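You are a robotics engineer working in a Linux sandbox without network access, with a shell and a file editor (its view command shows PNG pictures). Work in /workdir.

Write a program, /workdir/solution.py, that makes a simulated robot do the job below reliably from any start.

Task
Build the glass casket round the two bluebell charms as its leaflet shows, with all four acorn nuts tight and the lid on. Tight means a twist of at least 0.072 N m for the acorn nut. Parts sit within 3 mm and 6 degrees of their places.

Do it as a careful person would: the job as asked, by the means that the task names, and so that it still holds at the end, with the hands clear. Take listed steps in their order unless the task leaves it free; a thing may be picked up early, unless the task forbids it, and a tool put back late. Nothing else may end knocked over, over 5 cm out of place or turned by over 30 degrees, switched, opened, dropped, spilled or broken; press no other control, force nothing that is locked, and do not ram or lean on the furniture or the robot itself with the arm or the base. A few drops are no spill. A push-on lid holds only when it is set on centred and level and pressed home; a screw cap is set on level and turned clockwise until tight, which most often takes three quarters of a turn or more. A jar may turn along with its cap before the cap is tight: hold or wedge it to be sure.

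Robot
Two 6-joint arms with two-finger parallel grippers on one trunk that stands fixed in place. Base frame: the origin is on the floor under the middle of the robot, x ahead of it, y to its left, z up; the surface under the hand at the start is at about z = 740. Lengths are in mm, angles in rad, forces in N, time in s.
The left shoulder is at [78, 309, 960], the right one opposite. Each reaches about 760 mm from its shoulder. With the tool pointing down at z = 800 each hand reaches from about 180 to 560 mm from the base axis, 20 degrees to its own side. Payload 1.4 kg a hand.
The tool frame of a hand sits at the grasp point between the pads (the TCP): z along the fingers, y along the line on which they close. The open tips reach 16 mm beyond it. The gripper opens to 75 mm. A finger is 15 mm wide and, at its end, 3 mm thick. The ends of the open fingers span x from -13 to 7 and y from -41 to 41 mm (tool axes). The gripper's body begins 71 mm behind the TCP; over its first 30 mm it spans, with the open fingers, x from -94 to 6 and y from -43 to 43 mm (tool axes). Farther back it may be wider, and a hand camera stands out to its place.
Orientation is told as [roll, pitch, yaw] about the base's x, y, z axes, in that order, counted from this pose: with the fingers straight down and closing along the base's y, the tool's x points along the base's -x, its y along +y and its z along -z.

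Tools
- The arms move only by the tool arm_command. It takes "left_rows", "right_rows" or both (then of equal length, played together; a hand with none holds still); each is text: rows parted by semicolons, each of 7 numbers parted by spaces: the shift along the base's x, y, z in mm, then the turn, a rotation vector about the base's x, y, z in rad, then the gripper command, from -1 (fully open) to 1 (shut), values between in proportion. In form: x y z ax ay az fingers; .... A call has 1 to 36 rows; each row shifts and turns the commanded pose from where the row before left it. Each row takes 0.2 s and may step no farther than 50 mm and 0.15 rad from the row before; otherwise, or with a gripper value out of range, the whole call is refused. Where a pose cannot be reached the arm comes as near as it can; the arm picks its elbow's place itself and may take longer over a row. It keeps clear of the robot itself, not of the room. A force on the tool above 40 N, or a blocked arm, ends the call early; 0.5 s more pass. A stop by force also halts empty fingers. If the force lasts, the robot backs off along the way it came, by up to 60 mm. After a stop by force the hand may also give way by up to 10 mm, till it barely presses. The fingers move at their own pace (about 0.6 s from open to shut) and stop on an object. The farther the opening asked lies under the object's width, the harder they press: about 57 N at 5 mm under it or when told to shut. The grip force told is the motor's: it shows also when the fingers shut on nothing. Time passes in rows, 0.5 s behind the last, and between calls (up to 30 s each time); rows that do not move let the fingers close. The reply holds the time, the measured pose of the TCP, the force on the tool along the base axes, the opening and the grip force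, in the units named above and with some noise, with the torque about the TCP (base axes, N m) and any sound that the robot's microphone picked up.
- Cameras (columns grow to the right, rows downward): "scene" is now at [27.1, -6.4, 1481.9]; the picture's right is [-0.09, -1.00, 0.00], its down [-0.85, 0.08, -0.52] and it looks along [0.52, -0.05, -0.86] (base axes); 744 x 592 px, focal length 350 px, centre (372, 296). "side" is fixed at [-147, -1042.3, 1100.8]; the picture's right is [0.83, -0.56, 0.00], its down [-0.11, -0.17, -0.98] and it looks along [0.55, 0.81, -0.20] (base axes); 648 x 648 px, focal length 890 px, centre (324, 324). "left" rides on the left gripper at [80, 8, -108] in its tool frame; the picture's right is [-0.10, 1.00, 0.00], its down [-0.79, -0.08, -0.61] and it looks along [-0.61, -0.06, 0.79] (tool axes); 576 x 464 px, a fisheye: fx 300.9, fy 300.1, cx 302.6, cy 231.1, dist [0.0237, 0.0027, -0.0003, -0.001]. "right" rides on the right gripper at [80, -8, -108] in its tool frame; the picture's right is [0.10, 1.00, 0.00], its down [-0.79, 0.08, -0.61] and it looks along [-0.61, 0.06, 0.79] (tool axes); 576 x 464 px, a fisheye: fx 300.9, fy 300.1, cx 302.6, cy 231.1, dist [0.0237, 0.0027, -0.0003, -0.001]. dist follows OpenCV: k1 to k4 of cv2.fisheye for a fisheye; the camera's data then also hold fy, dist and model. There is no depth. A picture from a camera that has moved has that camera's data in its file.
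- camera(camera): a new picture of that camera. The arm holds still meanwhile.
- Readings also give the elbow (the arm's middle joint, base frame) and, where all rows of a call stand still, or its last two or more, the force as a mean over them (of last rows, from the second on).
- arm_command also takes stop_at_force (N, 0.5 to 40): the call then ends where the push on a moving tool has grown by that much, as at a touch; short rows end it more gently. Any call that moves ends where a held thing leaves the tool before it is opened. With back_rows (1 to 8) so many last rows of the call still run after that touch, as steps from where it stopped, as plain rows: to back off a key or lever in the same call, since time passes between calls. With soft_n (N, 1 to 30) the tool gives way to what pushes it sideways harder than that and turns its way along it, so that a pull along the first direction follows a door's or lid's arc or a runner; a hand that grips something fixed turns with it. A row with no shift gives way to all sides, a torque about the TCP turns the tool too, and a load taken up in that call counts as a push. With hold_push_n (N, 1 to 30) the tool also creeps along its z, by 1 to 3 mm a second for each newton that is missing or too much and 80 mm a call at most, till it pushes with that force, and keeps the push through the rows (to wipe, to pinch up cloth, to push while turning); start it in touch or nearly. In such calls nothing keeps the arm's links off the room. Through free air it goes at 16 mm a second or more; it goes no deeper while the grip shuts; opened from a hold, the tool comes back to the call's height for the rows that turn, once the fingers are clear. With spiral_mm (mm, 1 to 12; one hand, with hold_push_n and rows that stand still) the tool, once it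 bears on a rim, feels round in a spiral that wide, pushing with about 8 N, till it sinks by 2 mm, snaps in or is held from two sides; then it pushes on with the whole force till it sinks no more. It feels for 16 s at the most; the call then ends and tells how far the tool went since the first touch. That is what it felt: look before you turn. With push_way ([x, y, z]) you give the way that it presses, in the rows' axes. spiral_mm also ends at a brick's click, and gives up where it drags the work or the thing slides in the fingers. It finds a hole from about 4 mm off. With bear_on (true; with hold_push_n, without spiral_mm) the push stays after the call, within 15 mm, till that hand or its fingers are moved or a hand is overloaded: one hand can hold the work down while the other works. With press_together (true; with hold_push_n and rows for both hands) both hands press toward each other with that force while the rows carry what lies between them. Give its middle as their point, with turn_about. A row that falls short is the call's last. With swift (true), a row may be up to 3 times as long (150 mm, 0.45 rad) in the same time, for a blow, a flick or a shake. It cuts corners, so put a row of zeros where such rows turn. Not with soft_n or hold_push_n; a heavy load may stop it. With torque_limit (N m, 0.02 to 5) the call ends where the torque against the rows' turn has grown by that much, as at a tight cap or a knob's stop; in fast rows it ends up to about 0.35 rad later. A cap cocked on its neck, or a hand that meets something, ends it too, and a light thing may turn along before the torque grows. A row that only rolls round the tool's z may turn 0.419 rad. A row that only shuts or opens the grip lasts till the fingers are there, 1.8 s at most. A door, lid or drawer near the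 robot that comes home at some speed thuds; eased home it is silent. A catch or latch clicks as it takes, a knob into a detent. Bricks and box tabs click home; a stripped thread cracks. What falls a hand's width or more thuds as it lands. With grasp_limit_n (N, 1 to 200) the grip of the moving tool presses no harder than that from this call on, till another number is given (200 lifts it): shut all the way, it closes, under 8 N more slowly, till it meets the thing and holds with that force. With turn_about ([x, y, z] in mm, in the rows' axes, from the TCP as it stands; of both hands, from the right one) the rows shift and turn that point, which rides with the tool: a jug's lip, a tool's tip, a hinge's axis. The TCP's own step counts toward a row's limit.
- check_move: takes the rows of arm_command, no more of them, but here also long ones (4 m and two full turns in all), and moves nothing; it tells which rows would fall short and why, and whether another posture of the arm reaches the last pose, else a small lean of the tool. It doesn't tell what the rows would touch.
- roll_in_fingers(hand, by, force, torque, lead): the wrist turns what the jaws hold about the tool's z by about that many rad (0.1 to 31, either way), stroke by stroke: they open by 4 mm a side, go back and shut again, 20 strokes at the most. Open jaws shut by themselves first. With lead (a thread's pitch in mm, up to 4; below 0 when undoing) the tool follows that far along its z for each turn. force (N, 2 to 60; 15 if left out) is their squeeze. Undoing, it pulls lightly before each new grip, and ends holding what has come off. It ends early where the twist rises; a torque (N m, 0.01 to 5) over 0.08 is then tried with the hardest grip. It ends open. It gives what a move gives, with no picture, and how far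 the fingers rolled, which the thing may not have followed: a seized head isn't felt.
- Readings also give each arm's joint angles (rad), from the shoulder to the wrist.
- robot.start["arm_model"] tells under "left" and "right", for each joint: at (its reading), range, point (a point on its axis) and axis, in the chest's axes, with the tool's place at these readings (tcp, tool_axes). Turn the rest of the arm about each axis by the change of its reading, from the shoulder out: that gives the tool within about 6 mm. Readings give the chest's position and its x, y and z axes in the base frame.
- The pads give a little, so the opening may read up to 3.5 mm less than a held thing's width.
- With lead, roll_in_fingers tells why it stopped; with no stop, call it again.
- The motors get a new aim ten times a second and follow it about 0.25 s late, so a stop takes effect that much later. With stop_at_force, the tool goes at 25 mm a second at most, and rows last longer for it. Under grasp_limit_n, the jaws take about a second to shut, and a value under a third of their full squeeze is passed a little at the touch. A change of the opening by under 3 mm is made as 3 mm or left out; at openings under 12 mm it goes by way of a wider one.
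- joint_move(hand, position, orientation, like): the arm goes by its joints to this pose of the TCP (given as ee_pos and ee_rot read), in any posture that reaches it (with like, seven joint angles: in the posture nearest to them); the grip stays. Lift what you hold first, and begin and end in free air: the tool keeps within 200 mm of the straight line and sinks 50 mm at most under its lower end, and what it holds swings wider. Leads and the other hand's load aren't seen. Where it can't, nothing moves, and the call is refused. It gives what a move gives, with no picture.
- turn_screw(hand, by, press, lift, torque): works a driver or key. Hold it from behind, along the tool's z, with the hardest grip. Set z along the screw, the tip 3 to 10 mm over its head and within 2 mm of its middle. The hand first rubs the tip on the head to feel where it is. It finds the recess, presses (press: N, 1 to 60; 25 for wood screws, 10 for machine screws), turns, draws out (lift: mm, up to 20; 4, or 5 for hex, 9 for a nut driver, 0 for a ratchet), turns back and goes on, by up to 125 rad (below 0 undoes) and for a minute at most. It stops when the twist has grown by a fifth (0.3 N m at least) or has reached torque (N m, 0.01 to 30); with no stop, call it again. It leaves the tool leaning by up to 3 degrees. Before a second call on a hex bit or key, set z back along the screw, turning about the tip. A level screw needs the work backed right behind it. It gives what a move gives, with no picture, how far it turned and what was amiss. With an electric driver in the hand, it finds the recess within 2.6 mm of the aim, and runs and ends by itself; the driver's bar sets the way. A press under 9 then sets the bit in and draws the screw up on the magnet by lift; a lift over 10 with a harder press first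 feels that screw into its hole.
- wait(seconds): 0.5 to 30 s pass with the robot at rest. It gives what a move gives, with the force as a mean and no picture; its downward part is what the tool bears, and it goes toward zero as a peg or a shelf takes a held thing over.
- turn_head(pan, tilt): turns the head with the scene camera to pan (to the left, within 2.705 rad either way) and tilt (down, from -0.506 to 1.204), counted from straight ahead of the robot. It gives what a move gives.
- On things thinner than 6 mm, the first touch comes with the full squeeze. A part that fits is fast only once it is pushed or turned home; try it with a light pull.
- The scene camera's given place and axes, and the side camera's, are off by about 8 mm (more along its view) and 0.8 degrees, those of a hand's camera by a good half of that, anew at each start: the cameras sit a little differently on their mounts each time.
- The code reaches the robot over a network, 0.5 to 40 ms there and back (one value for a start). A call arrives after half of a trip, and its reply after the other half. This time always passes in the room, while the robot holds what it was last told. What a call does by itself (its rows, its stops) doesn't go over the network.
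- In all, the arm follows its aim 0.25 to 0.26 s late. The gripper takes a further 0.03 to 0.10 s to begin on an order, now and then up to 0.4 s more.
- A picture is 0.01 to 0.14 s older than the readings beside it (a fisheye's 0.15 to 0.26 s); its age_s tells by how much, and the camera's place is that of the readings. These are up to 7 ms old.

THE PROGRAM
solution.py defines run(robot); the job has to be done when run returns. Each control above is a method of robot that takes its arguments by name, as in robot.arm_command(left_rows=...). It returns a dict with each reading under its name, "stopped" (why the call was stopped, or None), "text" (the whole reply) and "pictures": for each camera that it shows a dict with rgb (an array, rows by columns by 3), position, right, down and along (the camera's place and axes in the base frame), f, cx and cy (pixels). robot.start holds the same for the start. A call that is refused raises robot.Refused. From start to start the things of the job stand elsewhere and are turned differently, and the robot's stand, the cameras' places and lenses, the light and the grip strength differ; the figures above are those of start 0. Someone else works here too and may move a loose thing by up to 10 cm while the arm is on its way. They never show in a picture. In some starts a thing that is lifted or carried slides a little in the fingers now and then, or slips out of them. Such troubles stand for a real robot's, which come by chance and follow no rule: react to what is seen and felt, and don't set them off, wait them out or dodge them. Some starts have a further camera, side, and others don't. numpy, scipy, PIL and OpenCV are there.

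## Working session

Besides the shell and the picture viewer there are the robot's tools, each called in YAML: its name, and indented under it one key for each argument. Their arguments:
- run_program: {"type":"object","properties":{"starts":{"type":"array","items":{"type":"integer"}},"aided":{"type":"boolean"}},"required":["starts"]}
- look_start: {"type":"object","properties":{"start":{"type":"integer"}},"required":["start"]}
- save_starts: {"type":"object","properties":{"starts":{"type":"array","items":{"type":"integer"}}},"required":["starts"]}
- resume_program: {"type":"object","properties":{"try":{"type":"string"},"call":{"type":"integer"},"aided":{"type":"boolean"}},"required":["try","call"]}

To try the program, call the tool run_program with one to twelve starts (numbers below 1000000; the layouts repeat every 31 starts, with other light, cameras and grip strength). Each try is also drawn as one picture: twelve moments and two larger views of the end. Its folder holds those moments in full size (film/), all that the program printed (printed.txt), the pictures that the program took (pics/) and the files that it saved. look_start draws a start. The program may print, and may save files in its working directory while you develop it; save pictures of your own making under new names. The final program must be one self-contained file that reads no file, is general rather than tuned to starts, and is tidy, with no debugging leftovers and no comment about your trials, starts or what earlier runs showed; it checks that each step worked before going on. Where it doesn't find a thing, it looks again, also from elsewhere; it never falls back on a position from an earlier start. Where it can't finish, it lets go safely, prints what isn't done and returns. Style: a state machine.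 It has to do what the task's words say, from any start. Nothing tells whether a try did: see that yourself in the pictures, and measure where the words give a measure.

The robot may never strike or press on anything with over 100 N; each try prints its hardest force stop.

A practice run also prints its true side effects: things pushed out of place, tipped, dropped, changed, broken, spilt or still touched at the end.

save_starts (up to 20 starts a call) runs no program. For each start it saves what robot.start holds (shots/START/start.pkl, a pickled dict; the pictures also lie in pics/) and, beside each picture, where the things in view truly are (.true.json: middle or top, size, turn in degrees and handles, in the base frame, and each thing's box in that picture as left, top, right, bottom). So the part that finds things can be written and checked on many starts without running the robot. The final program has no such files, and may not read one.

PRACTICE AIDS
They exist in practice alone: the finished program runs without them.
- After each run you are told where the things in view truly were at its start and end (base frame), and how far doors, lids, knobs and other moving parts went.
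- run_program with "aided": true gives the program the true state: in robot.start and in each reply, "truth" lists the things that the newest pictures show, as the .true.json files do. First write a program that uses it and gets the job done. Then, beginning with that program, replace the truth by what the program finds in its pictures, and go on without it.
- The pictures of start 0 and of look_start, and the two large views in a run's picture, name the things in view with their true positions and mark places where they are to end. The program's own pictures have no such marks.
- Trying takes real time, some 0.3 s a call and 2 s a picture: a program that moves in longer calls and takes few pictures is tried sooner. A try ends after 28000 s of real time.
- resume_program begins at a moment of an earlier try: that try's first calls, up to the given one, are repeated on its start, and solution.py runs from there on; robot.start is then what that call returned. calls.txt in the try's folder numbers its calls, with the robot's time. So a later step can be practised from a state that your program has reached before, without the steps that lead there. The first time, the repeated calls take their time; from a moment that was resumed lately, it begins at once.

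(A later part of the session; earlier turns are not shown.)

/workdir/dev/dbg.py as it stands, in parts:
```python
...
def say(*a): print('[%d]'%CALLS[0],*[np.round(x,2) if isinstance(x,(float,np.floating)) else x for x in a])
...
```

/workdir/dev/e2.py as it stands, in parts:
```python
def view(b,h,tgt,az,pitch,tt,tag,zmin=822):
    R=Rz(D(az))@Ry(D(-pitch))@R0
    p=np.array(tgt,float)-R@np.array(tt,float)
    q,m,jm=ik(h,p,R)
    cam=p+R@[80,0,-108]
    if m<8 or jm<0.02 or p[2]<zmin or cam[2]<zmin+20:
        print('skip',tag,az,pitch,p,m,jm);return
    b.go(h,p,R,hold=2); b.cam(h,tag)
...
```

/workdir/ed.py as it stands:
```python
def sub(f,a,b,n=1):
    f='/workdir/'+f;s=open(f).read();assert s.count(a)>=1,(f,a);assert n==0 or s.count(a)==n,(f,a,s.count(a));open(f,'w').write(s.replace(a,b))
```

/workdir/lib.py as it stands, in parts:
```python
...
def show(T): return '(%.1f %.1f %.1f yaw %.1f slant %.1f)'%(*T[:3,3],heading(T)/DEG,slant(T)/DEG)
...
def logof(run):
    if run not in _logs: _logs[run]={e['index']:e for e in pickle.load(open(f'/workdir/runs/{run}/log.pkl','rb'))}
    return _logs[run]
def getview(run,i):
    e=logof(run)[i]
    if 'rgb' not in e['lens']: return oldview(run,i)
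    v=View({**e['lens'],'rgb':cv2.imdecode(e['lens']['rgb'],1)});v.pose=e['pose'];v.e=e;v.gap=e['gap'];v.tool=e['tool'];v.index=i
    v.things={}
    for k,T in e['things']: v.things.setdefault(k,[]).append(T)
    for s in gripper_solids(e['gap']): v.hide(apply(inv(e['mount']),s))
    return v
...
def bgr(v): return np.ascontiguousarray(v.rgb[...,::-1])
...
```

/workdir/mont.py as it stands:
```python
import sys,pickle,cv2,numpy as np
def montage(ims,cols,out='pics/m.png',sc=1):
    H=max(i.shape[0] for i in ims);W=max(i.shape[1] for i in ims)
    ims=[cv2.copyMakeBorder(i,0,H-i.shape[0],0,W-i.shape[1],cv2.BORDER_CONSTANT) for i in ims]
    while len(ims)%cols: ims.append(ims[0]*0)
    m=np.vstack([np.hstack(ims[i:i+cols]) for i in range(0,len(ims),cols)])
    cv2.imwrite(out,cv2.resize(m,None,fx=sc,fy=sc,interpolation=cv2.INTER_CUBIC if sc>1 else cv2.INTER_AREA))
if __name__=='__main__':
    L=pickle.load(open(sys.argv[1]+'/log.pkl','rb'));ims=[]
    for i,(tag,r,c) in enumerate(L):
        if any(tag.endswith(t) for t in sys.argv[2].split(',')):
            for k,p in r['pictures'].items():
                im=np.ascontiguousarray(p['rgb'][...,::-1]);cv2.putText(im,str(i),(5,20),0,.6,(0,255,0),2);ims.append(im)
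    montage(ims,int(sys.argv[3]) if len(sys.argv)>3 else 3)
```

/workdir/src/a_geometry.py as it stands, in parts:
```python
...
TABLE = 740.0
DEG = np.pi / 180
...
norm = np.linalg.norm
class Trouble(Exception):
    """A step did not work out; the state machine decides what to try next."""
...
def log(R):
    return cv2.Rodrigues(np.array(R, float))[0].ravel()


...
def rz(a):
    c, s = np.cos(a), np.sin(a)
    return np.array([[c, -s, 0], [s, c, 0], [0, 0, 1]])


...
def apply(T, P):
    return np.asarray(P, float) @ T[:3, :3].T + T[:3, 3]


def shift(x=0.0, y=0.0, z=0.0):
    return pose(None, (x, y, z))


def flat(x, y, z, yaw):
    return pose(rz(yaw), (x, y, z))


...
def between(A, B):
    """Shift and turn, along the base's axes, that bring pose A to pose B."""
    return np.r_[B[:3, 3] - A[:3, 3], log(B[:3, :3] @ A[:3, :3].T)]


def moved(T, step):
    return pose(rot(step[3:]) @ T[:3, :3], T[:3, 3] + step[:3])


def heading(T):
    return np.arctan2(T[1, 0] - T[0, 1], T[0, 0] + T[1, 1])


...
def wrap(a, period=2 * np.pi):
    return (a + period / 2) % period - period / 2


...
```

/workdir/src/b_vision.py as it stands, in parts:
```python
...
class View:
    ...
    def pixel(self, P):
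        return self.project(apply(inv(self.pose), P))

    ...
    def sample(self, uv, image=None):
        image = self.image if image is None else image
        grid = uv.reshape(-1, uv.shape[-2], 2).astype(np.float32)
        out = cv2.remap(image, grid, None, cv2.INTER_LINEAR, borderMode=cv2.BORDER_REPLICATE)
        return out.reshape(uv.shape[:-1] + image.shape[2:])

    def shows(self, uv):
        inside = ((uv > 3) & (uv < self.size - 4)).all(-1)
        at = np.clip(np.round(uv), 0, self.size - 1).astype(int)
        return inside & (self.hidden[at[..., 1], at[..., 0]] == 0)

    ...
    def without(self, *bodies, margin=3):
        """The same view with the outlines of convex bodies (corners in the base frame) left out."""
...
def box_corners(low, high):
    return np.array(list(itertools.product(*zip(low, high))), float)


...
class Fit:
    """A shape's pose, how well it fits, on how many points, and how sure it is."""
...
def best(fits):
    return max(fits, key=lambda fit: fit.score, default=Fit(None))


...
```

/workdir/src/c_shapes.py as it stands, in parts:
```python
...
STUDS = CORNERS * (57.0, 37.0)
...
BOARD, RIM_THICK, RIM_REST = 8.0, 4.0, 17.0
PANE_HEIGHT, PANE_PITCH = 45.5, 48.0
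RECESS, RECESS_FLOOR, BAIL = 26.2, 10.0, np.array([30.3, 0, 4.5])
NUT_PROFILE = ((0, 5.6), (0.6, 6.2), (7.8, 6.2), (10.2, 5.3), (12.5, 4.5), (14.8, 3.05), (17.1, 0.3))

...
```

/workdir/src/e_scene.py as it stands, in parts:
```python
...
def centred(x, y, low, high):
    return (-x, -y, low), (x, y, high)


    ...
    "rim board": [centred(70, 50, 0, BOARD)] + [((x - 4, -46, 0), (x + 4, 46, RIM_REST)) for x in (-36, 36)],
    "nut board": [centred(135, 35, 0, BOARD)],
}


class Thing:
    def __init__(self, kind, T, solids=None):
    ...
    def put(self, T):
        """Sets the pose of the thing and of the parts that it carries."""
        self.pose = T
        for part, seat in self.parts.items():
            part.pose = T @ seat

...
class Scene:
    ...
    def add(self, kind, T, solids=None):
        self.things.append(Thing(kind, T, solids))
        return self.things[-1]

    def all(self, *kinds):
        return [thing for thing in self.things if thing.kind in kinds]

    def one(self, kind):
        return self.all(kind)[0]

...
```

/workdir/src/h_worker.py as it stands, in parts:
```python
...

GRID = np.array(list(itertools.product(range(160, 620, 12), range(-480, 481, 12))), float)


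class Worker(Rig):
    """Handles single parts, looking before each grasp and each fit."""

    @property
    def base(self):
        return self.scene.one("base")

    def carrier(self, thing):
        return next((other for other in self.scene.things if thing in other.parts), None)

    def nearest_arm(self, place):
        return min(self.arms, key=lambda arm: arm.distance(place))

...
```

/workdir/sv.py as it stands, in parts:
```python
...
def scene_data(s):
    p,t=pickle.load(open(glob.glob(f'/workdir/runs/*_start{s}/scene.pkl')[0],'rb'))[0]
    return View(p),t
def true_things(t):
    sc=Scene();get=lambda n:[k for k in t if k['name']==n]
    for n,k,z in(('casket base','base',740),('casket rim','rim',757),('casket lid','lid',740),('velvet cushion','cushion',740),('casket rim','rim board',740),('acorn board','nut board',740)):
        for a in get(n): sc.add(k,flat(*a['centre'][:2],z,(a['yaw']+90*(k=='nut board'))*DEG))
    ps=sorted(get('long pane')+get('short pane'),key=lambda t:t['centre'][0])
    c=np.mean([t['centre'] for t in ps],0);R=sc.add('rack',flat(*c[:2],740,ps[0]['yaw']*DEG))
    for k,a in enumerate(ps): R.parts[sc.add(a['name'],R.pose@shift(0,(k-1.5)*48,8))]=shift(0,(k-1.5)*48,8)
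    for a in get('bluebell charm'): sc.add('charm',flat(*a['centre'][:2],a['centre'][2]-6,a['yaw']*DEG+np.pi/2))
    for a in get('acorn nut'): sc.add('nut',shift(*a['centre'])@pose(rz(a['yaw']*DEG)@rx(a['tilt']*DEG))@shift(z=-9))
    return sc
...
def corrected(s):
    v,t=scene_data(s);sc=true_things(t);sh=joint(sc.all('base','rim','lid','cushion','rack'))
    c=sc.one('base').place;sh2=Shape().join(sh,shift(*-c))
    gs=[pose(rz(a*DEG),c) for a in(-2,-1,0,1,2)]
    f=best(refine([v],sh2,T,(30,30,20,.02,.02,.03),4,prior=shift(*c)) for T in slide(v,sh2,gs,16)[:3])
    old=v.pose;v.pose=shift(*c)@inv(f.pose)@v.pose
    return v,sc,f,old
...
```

View /workdir/pics/m.png

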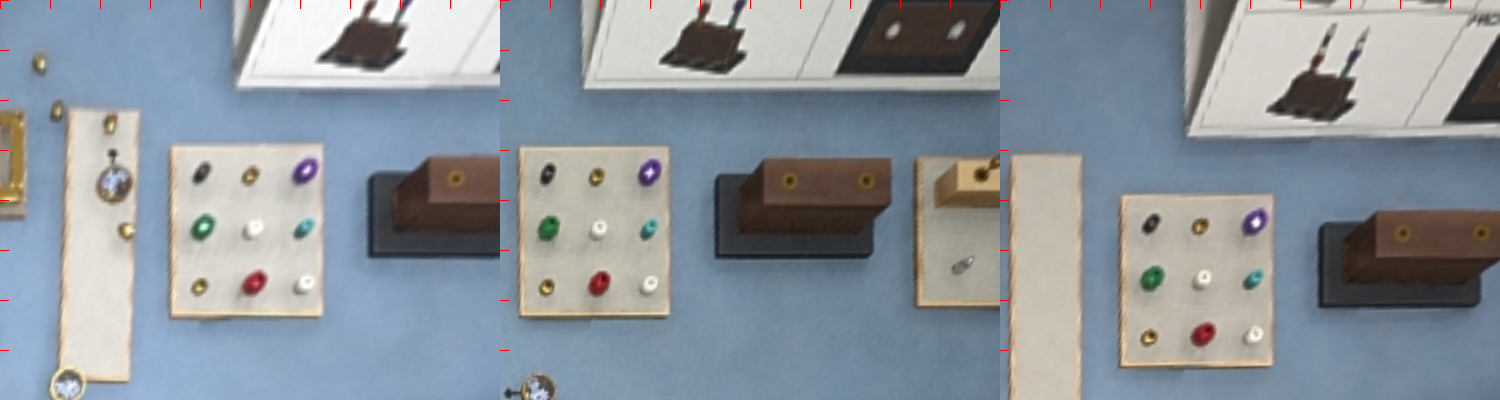

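```bash
cd /workdir
python3 - <<'E'
from ed import sub
sub('src/e_scene.py','''    "nut board": [centred(135, 35, 0, BOARD)],
''','''    "nut board": [centred(135, 35, 0, BOARD)],
    "bead board": [centred(85, 75, 0, BOARD), centred(62, 62, 0, 30)],
    "leaflet": [((z * LEAFLET_LEAN - 3, -214, 0), (200, 214, z + 20)) for z in range(0, 260, 20)],
    "slab": [((-200, -445, 810), (155, 445, 890))],
''')
sub('src/c_shapes.py','NUT_PROFILE =','LEAFLET_LEAN = 0.6\nNUT_PROFILE =')
E
cat > src/f_chart.py <<'E'


# ---------------------------------------------------------------- finding things by their colours

def patch(x, y, z, pitch=12.0):
    return [(a, b, z) for a in np.linspace(-x, x, int(2 * x / pitch) + 2) for b in np.linspace(-y, y, int(2 * y / pitch) + 2)]


def frame(x, y, z, pitch=10.0):
    return [p for p in patch(x, y, z, pitch) if abs(p[0]) == x or abs(p[1]) == y]


def pane_paint(k, half):
    """Where a pane shows in the rack, and where a longer one would."""
    spots = [(s * x, (k - 1.5) * PANE_PITCH, z) for s in (1, -1) for x in (40, 45, 50) for z in (30, 40, 50)]
    return ("glass" if half > 40 else "no glass", spots)


# Points of each thing, and the colour that they show.
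PAINT = {
    "cushion": [("crimson", patch(45, 25, 12, 9)), ("table", frame(55, 35, 6))],
    "rim board": [("brass", frame(57.5, 37.5, 21, 6)), ("cream", patch(20, 14, 8)), ("solid", frame(67, 47, 8)),
                  ("table", frame(78, 60, 8))],
    "lid": [("brass", [p for p in frame(51, 31, 10, 4) if abs(p[0]) + abs(p[1]) < 76]), ("table", frame(62, 42, 6)),
            ("blue", frame(38, 18, 8))],
    "base": [("wood", patch(44, 24, 12, 9)), ("solid", frame(61, 41, 12)), ("table", frame(73, 53, 8)),
             ("solid", [(x, y, z) for x, y in STUDS for z in (21, 30, 40, 50)] * 2)],
    "rack": [("solid", frame(61, 91, 8)), ("table", frame(72, 102, 8)), ("wood or brass", patch(24, 72, 21, 48) * 3)],
    "nut board": [("cream", patch(130, 30, 8, 15)), ("table", frame(142, 42, 6, 8))],
    "bead board": [("cream", frame(80, 70, 8) + patch(25, 25, 8, 51) * 4), ("table", frame(92, 82, 6)),
                   ("bead", [(x, y, 21) for x in (-50, 0, 50) for y in (-50, 0, 50)] * 2)],
    "leaflet": [("paper", [(z * LEAFLET_LEAN, y, z) for z in (6, 30, 60, 90) for y in np.linspace(-205, 205, 30)]),
                ("table", [(-7, y, 0) for y in np.linspace(-220, 220, 60)]),
                ("table", [(z * LEAFLET_LEAN, y, z) for z in (0, 6, 12, 21, 30, 40) for y in (-220, 220)] * 3)],
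    "rim": [("brass", frame(57.5, 37.5, 4, 5)), ("no brass", frame(70, 50, 4) + frame(45, 25, 4))],
}


def paint_of(thing):
    paint = PAINT[thing.kind]
    if thing.kind == "rack":
        return paint + [pane_paint(round(seat[1, 3] / PANE_PITCH + 1.5), part.solids[0, 1, 0]) for part, seat in thing.parts.items()]
    return [("solid" if thing.parts and tint == "wood" else tint, points) for tint, points in paint]


def ramp(value, zero, one):
    return np.clip((value - zero) / (one - zero), -1, 1)


class Chart:
    """A picture sorted into colours, each told relative to the table's blue."""

    def __init__(self, view, blue_spots):
        self.view, light = view, np.log(view.image + 4)
        hues = np.dstack([light[..., 0] - light[..., 2], light[..., 1] - (light[..., 0] + light[..., 2]) / 2, light.mean(2)])
        uv = view.pixel(np.c_[blue_spots, np.full(len(blue_spots), TABLE)])
        uv = uv[view.shows(uv)]
        if len(uv) < 20:
            raise Trouble("the table is not in the picture")
        seen = view.sample(uv[None], hues)[0]
        red, green, light = (hues - np.median(seen[abs(seen[:, 0] - np.percentile(seen[:, 0], 20)) < 0.1], axis=0)).transpose(2, 0, 1)
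        table = ramp(np.hypot(red, 2.2 * green), 0.18, 0.08)
        brass = np.minimum(ramp(red, 0.58, 0.8), ramp(green, 0.05, 0.11))
        cream = np.minimum(ramp(np.hypot(red - 0.38, 2.2 * green), 0.2, 0.1), ramp(light, -0.45, -0.25))
        glass = ramp(green - 0.1 * np.maximum(red - 0.4, 0), 0.035, 0.06)
        self.red, self.green, self.light = red, green, light
        self.tints = {
            "table": table, "solid": -table, "blue": ramp(red, 0.3, 0.15), "brass": brass, "no brass": -brass,
            "cream": cream, "glass": glass, "no glass": -glass, "bead": -np.maximum(cream, table),
            "crimson": np.minimum(ramp(green, -0.2, -0.35), ramp(red, 0.3, 0.5)), "wood or brass": ramp(red, 0.5, 0.7),
            "wood": np.minimum(ramp(np.hypot(red - 0.72, 2.5 * (green + 0.05)), 0.33, 0.18), ramp(light, -0.1, -0.3)),
            "paper": np.minimum(ramp(red, 0.15, 0.25), np.maximum(ramp(light, 0, 0.15), 0))}

    def values(self, tint, points):
        """How well each point shows that colour, from -1 to 1; 0 where it is not seen."""
        uv = self.view.pixel(points)
        return self.view.sample(uv, self.tints[tint]) * self.view.shows(uv)

    def merits(self, paint, poses):
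        """How well a thing at each of the poses matches the picture, at most 1."""
        poses = np.array(poses)
        return sum(self.values(tint, np.array(points) @ poses[:, :3, :3].transpose(0, 2, 1) + poses[:, None, :3, 3]).sum(1)
                   for tint, points in paint) / sum(len(points) for _, points in paint)

    def locate(self, paint, near, radius, turn=np.pi, cell=5.0):
        """The best match for a thing within that radius of a pose, and turned by no more than `turn` from it."""
        pad = int(max(np.abs(points).max() for _, points in paint) * 1.3 / cell) + 2
        n = int(radius / cell)
        axis = np.arange(-n - pad, n + pad + 1) * cell
        grid = np.stack(np.meshgrid(axis, axis, [0.0], indexing="ij"), -1)[:, :, 0] + near[:3, 3]
        layers = {(tint, z): self.values(tint, grid + (0, 0, z)) for tint, points in paint for z in {p[2] for p in points}}
        outside = 1e6 * (norm(grid[pad:-pad, pad:-pad] - near[:3, 3], axis=2) > radius)
        starts = []
        for yaw in heading(near) + np.linspace(-turn, turn, int(turn / 0.07) + 2):
            total = sum(layers[tint, p[2]][i:i + 2 * n + 1, j:j + 2 * n + 1] for tint, points in paint
                        for p, (i, j, _) in zip(points, np.round(points @ rz(yaw).T / cell).astype(int) + pad)) - outside
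            i, j = np.unravel_index(total.argmax(), total.shape)
            starts.append((total[i, j], flat(*grid[i + pad, j + pad], yaw)))
        return best(self.climb(paint, T) for _, T in sorted(starts, key=lambda start: -start[0])[:4])

    def climb(self, paint, T):
        for step in (3, 3, 2, 1.5, 1, 0.5):
            trials = [moved(T, np.array([x, y, 0, 0, 0, a / 80]) * step) for x, y, a in itertools.product((0, -1, 1), repeat=3)]
            merits = self.merits(paint, trials)
            T = trials[merits.argmax()]
        return Fit(T, merits.max())

    def leave_out(self, thing, margin=0):
        self.view = self.view.without(*thing.bodies(), margin=margin)

    def table_outline(self):
        axis = np.arange(-900.0, 901, 5)
        blue = self.values("table", np.stack(np.meshgrid(axis + 400, axis, [TABLE], indexing="ij"), -1)[:, :, 0]) > 0.5
        _, labels, sizes, _ = cv2.connectedComponentsWithStats(cv2.morphologyEx(blue.astype(np.uint8), cv2.MORPH_OPEN, np.ones((3, 3))))
        cells = np.argwhere(labels == sizes[1:, -1].argmax() + 1)
        return cv2.convexHull((axis[cells] + (400, 0)).astype(np.float32))[:, 0]


GRID = np.array(list(itertools.product(range(160, 820, 12), range(-540, 541, 12))), float)
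LEAST_MERIT = {"cushion": 0.5, "rim board": 0.4, "lid": 0.45, "base": 0.4, "rack": 0.35, "nut board": 0.4,
               "bead board": 0.3, "leaflet": 0.3}


def lay_out(view):
    """The large things, and the table's outline, as the head's camera shows them."""
    scene = Scene()
    chart = Chart(view.without(*scene.add("slab", np.eye(4)).bodies()), GRID)
    scene.outline = chart.table_outline()
    for kind in (*LEAST_MERIT, "leaflet"):
        thing = Thing(kind, flat(450, 0, TABLE, 0))
        if kind == "rack":
            thing.parts = {Thing(name + " pane", None): shift(0, (k - 1.5) * PANE_PITCH, BOARD)
                           for k, name in enumerate(("short", "long") * 2)}
        elif kind == "rim board":
            thing.parts = {Thing("rim", None): shift(z=RIM_REST)}
        wide = kind in ("leaflet", "bead board")
        fit = chart.locate(paint_of(thing), thing.pose, 800 if wide else 520, 1.2 if kind == "leaflet" else np.pi, 7 if wide else 5)
        say(kind, fit.score)
        if fit.score > LEAST_MERIT[kind]:
            thing.put(fit.pose)
            scene.things += [thing, *thing.parts]
            chart.leave_out(thing)
    return scene
E
python3 - <<'E'
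from ed import sub
sub('src/e_scene.py','''    @property
    def place(self):''','''    def bodies(self):
        return [apply(self.pose, box_corners(low, high)) for low, high in self.solids]

    @property
    def place(self):''')
sub('src/h_worker.py','''GRID = np.array(list(itertools.product(range(160, 620, 12), range(-480, 481, 12))), float)


''','')
E
cat > t.py <<'E'
from sv import *
import lib
sc_=[];lib.say=lambda *a:sc_.append(a[1])
ims=[]
for s in map(int,sys.argv[1:]):
    v,tr,f,old=corrected(s);t0=time.time();sc_.clear();sc=lay_out(v);o=''
    for k in('cushion','rim','lid','base','rack','nut board'):
        if not sc.all(k): o+=' MISSING '+k;continue
        if not tr.all(k): continue
        e=between(tr.one(k).pose,sc.one(k).pose);o+=' %s %.0f/%.0f'%(k[:3],norm(e[:2]),wrap(e[5],np.pi*(1+(k=='rack')))/DEG)
    print(s,round(time.time()-t0,1),np.array(sc_),o)
    a=bgr(v)
    for t in sc.things:
        for b in t.bodies()[:5]: cv2.polylines(a,[cv2.convexHull(v.pixel(b).round().astype(np.int32))],True,(0,0,255),1)
    cv2.polylines(a,[v.pixel(np.c_[sc.outline,0*sc.outline[:,0]+740]).round().astype(np.int32)],True,(0,255,0),1)
    ims.append(a[150:430,100:660])
montage(ims,3)
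E
python3 t.py $(seq 31 41)
```

```text
31 1.8 [0.92 0.99 0.97 0.91 0.66 0.83 0.82 0.89 0.79]  cus 0/-0 rim 1/-1 lid 0/-1 bas 2/-1 rac 4/-0
32 2.1 [0.88 0.96 0.87 0.88 0.72 0.89 0.86 0.83 0.82]  cus 1/0 rim 0/-0 lid 0/0 bas 1/2 rac 2/-0
33 1.6 [0.97 0.99 0.97 0.96 0.78 0.96 0.83 0.92 0.78]  cus 1/0 rim 1/0 lid 1/0 bas 1/-1 rac 1/-1
34 1.6 [0.91 0.99 0.99 0.96 0.75 0.95 0.86 0.89 0.8 ]  cus 1/0 rim 0/-0 lid 0/-1 bas 2/2 rac 1/-0
35 2.1 [0.79 0.92 0.96 0.9  0.72 0.89 0.81 0.89 0.79]  cus 2/-0 rim 2/-0 lid 0/-1 bas 2/-1 rac 2/0
36 1.6 [0.9  1.   0.98 0.95 0.67 0.75 0.39 0.77 0.44]  cus 0/1 rim 0/-1 lid 1/-1 bas 1/-1 rac 2/0
37 1.7 [0.95 0.93 0.96 0.96 0.82 0.97 0.87 0.84 0.81]  cus 1/0 rim 2/-0 lid 2/0 bas 2/-2 rac 2/0
38 1.5 [0.93 0.98 0.99 0.92 0.76 0.9  0.88 0.86 0.85]  cus 1/0 rim 1/0 lid 0/1 bas 3/-1 rac 2/-0
39 1.5 [0.89 0.94 0.87 0.95 0.68 0.9  0.78 0.91 0.79]  cus 1/0 rim 0/-0 lid 0/0 bas 1/-1 rac 2/0
40 1.7 [0.95 1.   0.99 0.95 0.72 0.92 0.88 0.9  0.82]  cus 1/0 rim 1/-0 lid 1/1 bas 2/-1 rac 5/-0
41 1.5 [0.98 1.   0.98 0.9  0.75 0.98 0.88 0.91 0.8 ]  cus 0/0 rim 2/0 lid 1/0 bas 2/-1 rac 1/-1
```

View /workdir/pics/m.png

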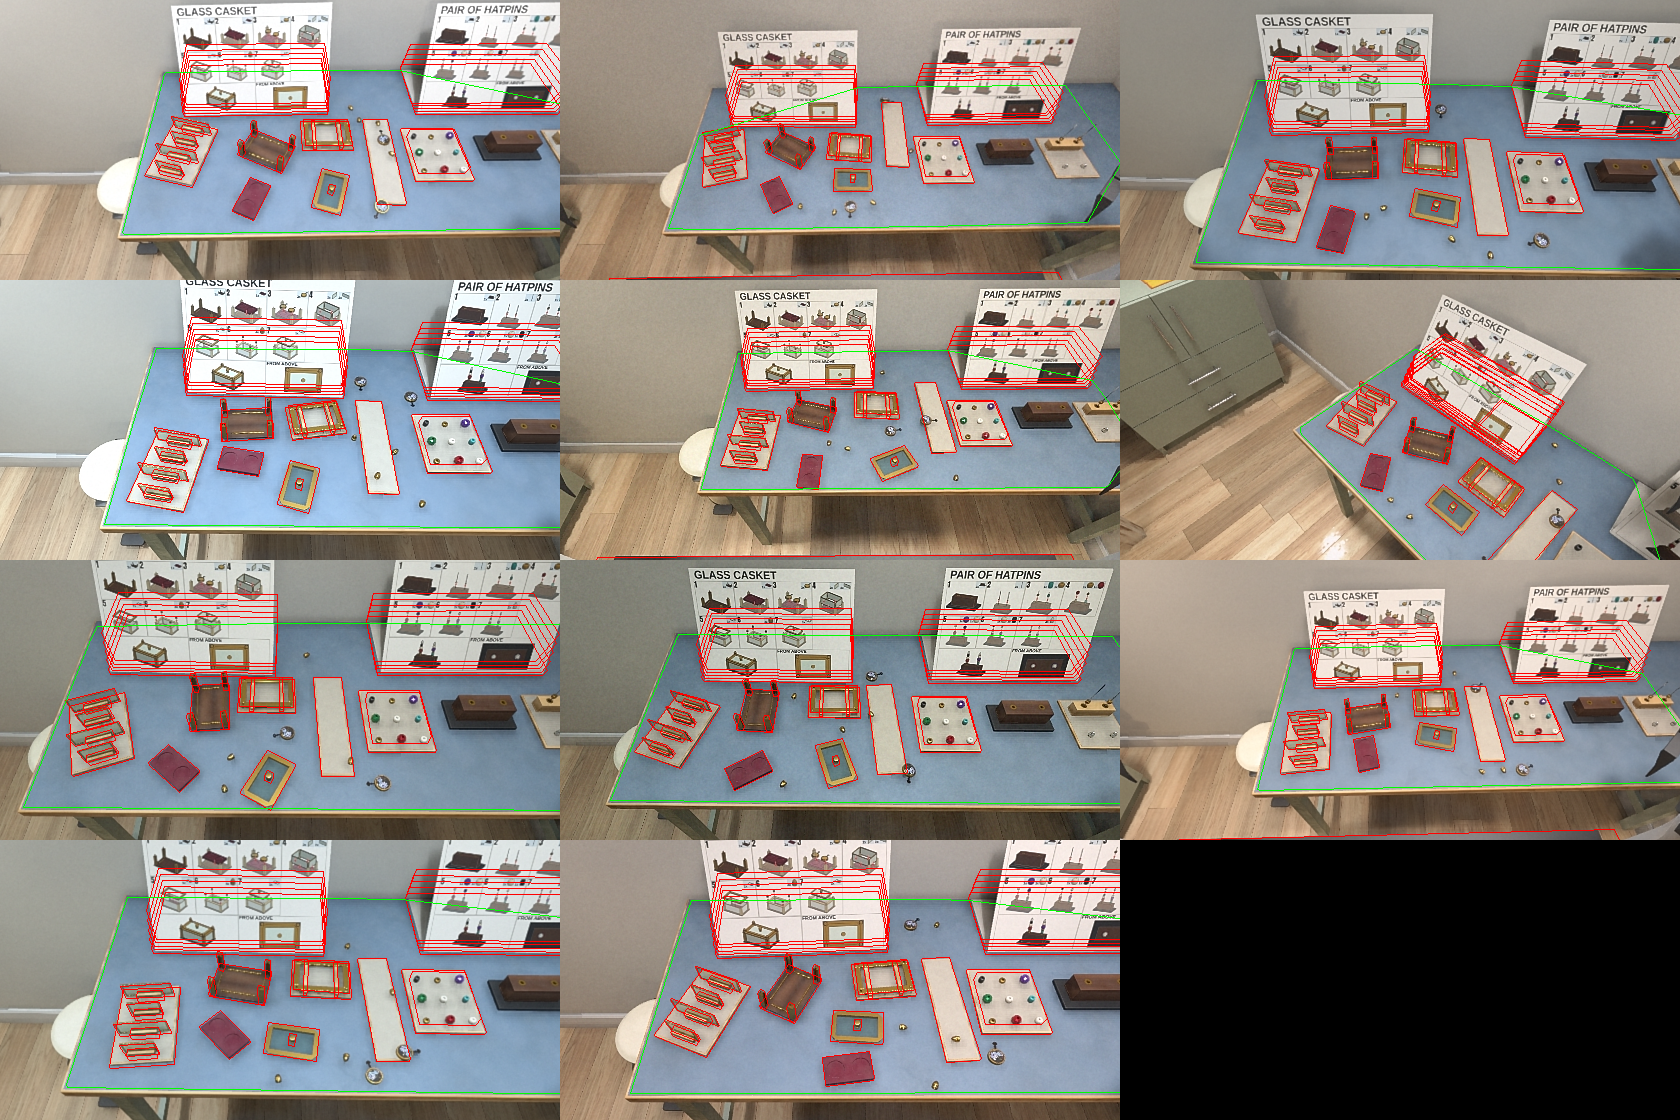

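```bash
cd /workdir; cat > t.py <<'E'
from sv import *
import lib
lib.say=lambda *a:0
v,tr,f,old=corrected(36);sc=lay_out(v);a=bgr(v)
for t in sc.things:
    for b in t.bodies()[:5]: cv2.polylines(a,[cv2.convexHull(v.pixel(b).round().astype(np.int32))],True,(0,0,255),1)
ims=[a[100:564,168:]]
for r in('016_start31','016_start38','016_start13'):
    L=list(logof(r));print(L)
    for i in (L[:2]+L[9:10])[:3 if r!='016_start13' else 2]: ims.append(bgr(getview(r,i)))
montage(ims,3)
E
python3 t.py; cat dev/x6.py
```

```text
[7, 9, 11, 13, 15, 17, 19, 21, 23, 25, 27, 29, 31, 33, 35, 37, 39, 41, 43, 45, 47, 49, 51, 53, 55, 57, 59]
[7, 9, 11, 13, 15, 17, 19, 21, 23, 25, 27, 29, 31, 33, 35, 37, 39, 41, 43, 45, 47, 49, 51, 53, 55, 57, 59]
[7, 9, 11, 13, 15, 17, 19, 21, 23, 25, 27, 29, 31, 33, 35, 37, 39, 41, 43, 45, 47, 49, 51, 53, 55, 57, 59]
@guarded
def run(robot):
    rig=Rig(robot);truth_survey(rig);sc=rig.scene;a=rig.right
    old=[t.pose.copy() for t in sc.all('rim','lid')]
    calibrate(rig,a,sc.all('base','rim','lid'))
    M=levelled(sc.one('rim').pose)@inv(old[0])
    for t in sc.all('nut','charm','nut board','rim board'): t.pose=M@t.pose
    checkpoint('cal',rig)
    for t in sc.all('nut','charm'):
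        c=t.corners().mean(0)
        for turn,tilt,d in((0,0,60),(-1.2,.2,60),(.9,.5,50)):
            try: a.travel(a.viewpoint(c,turn,tilt,0,d,(0,0)));a.look()
            except Trouble as e: say(e)
```

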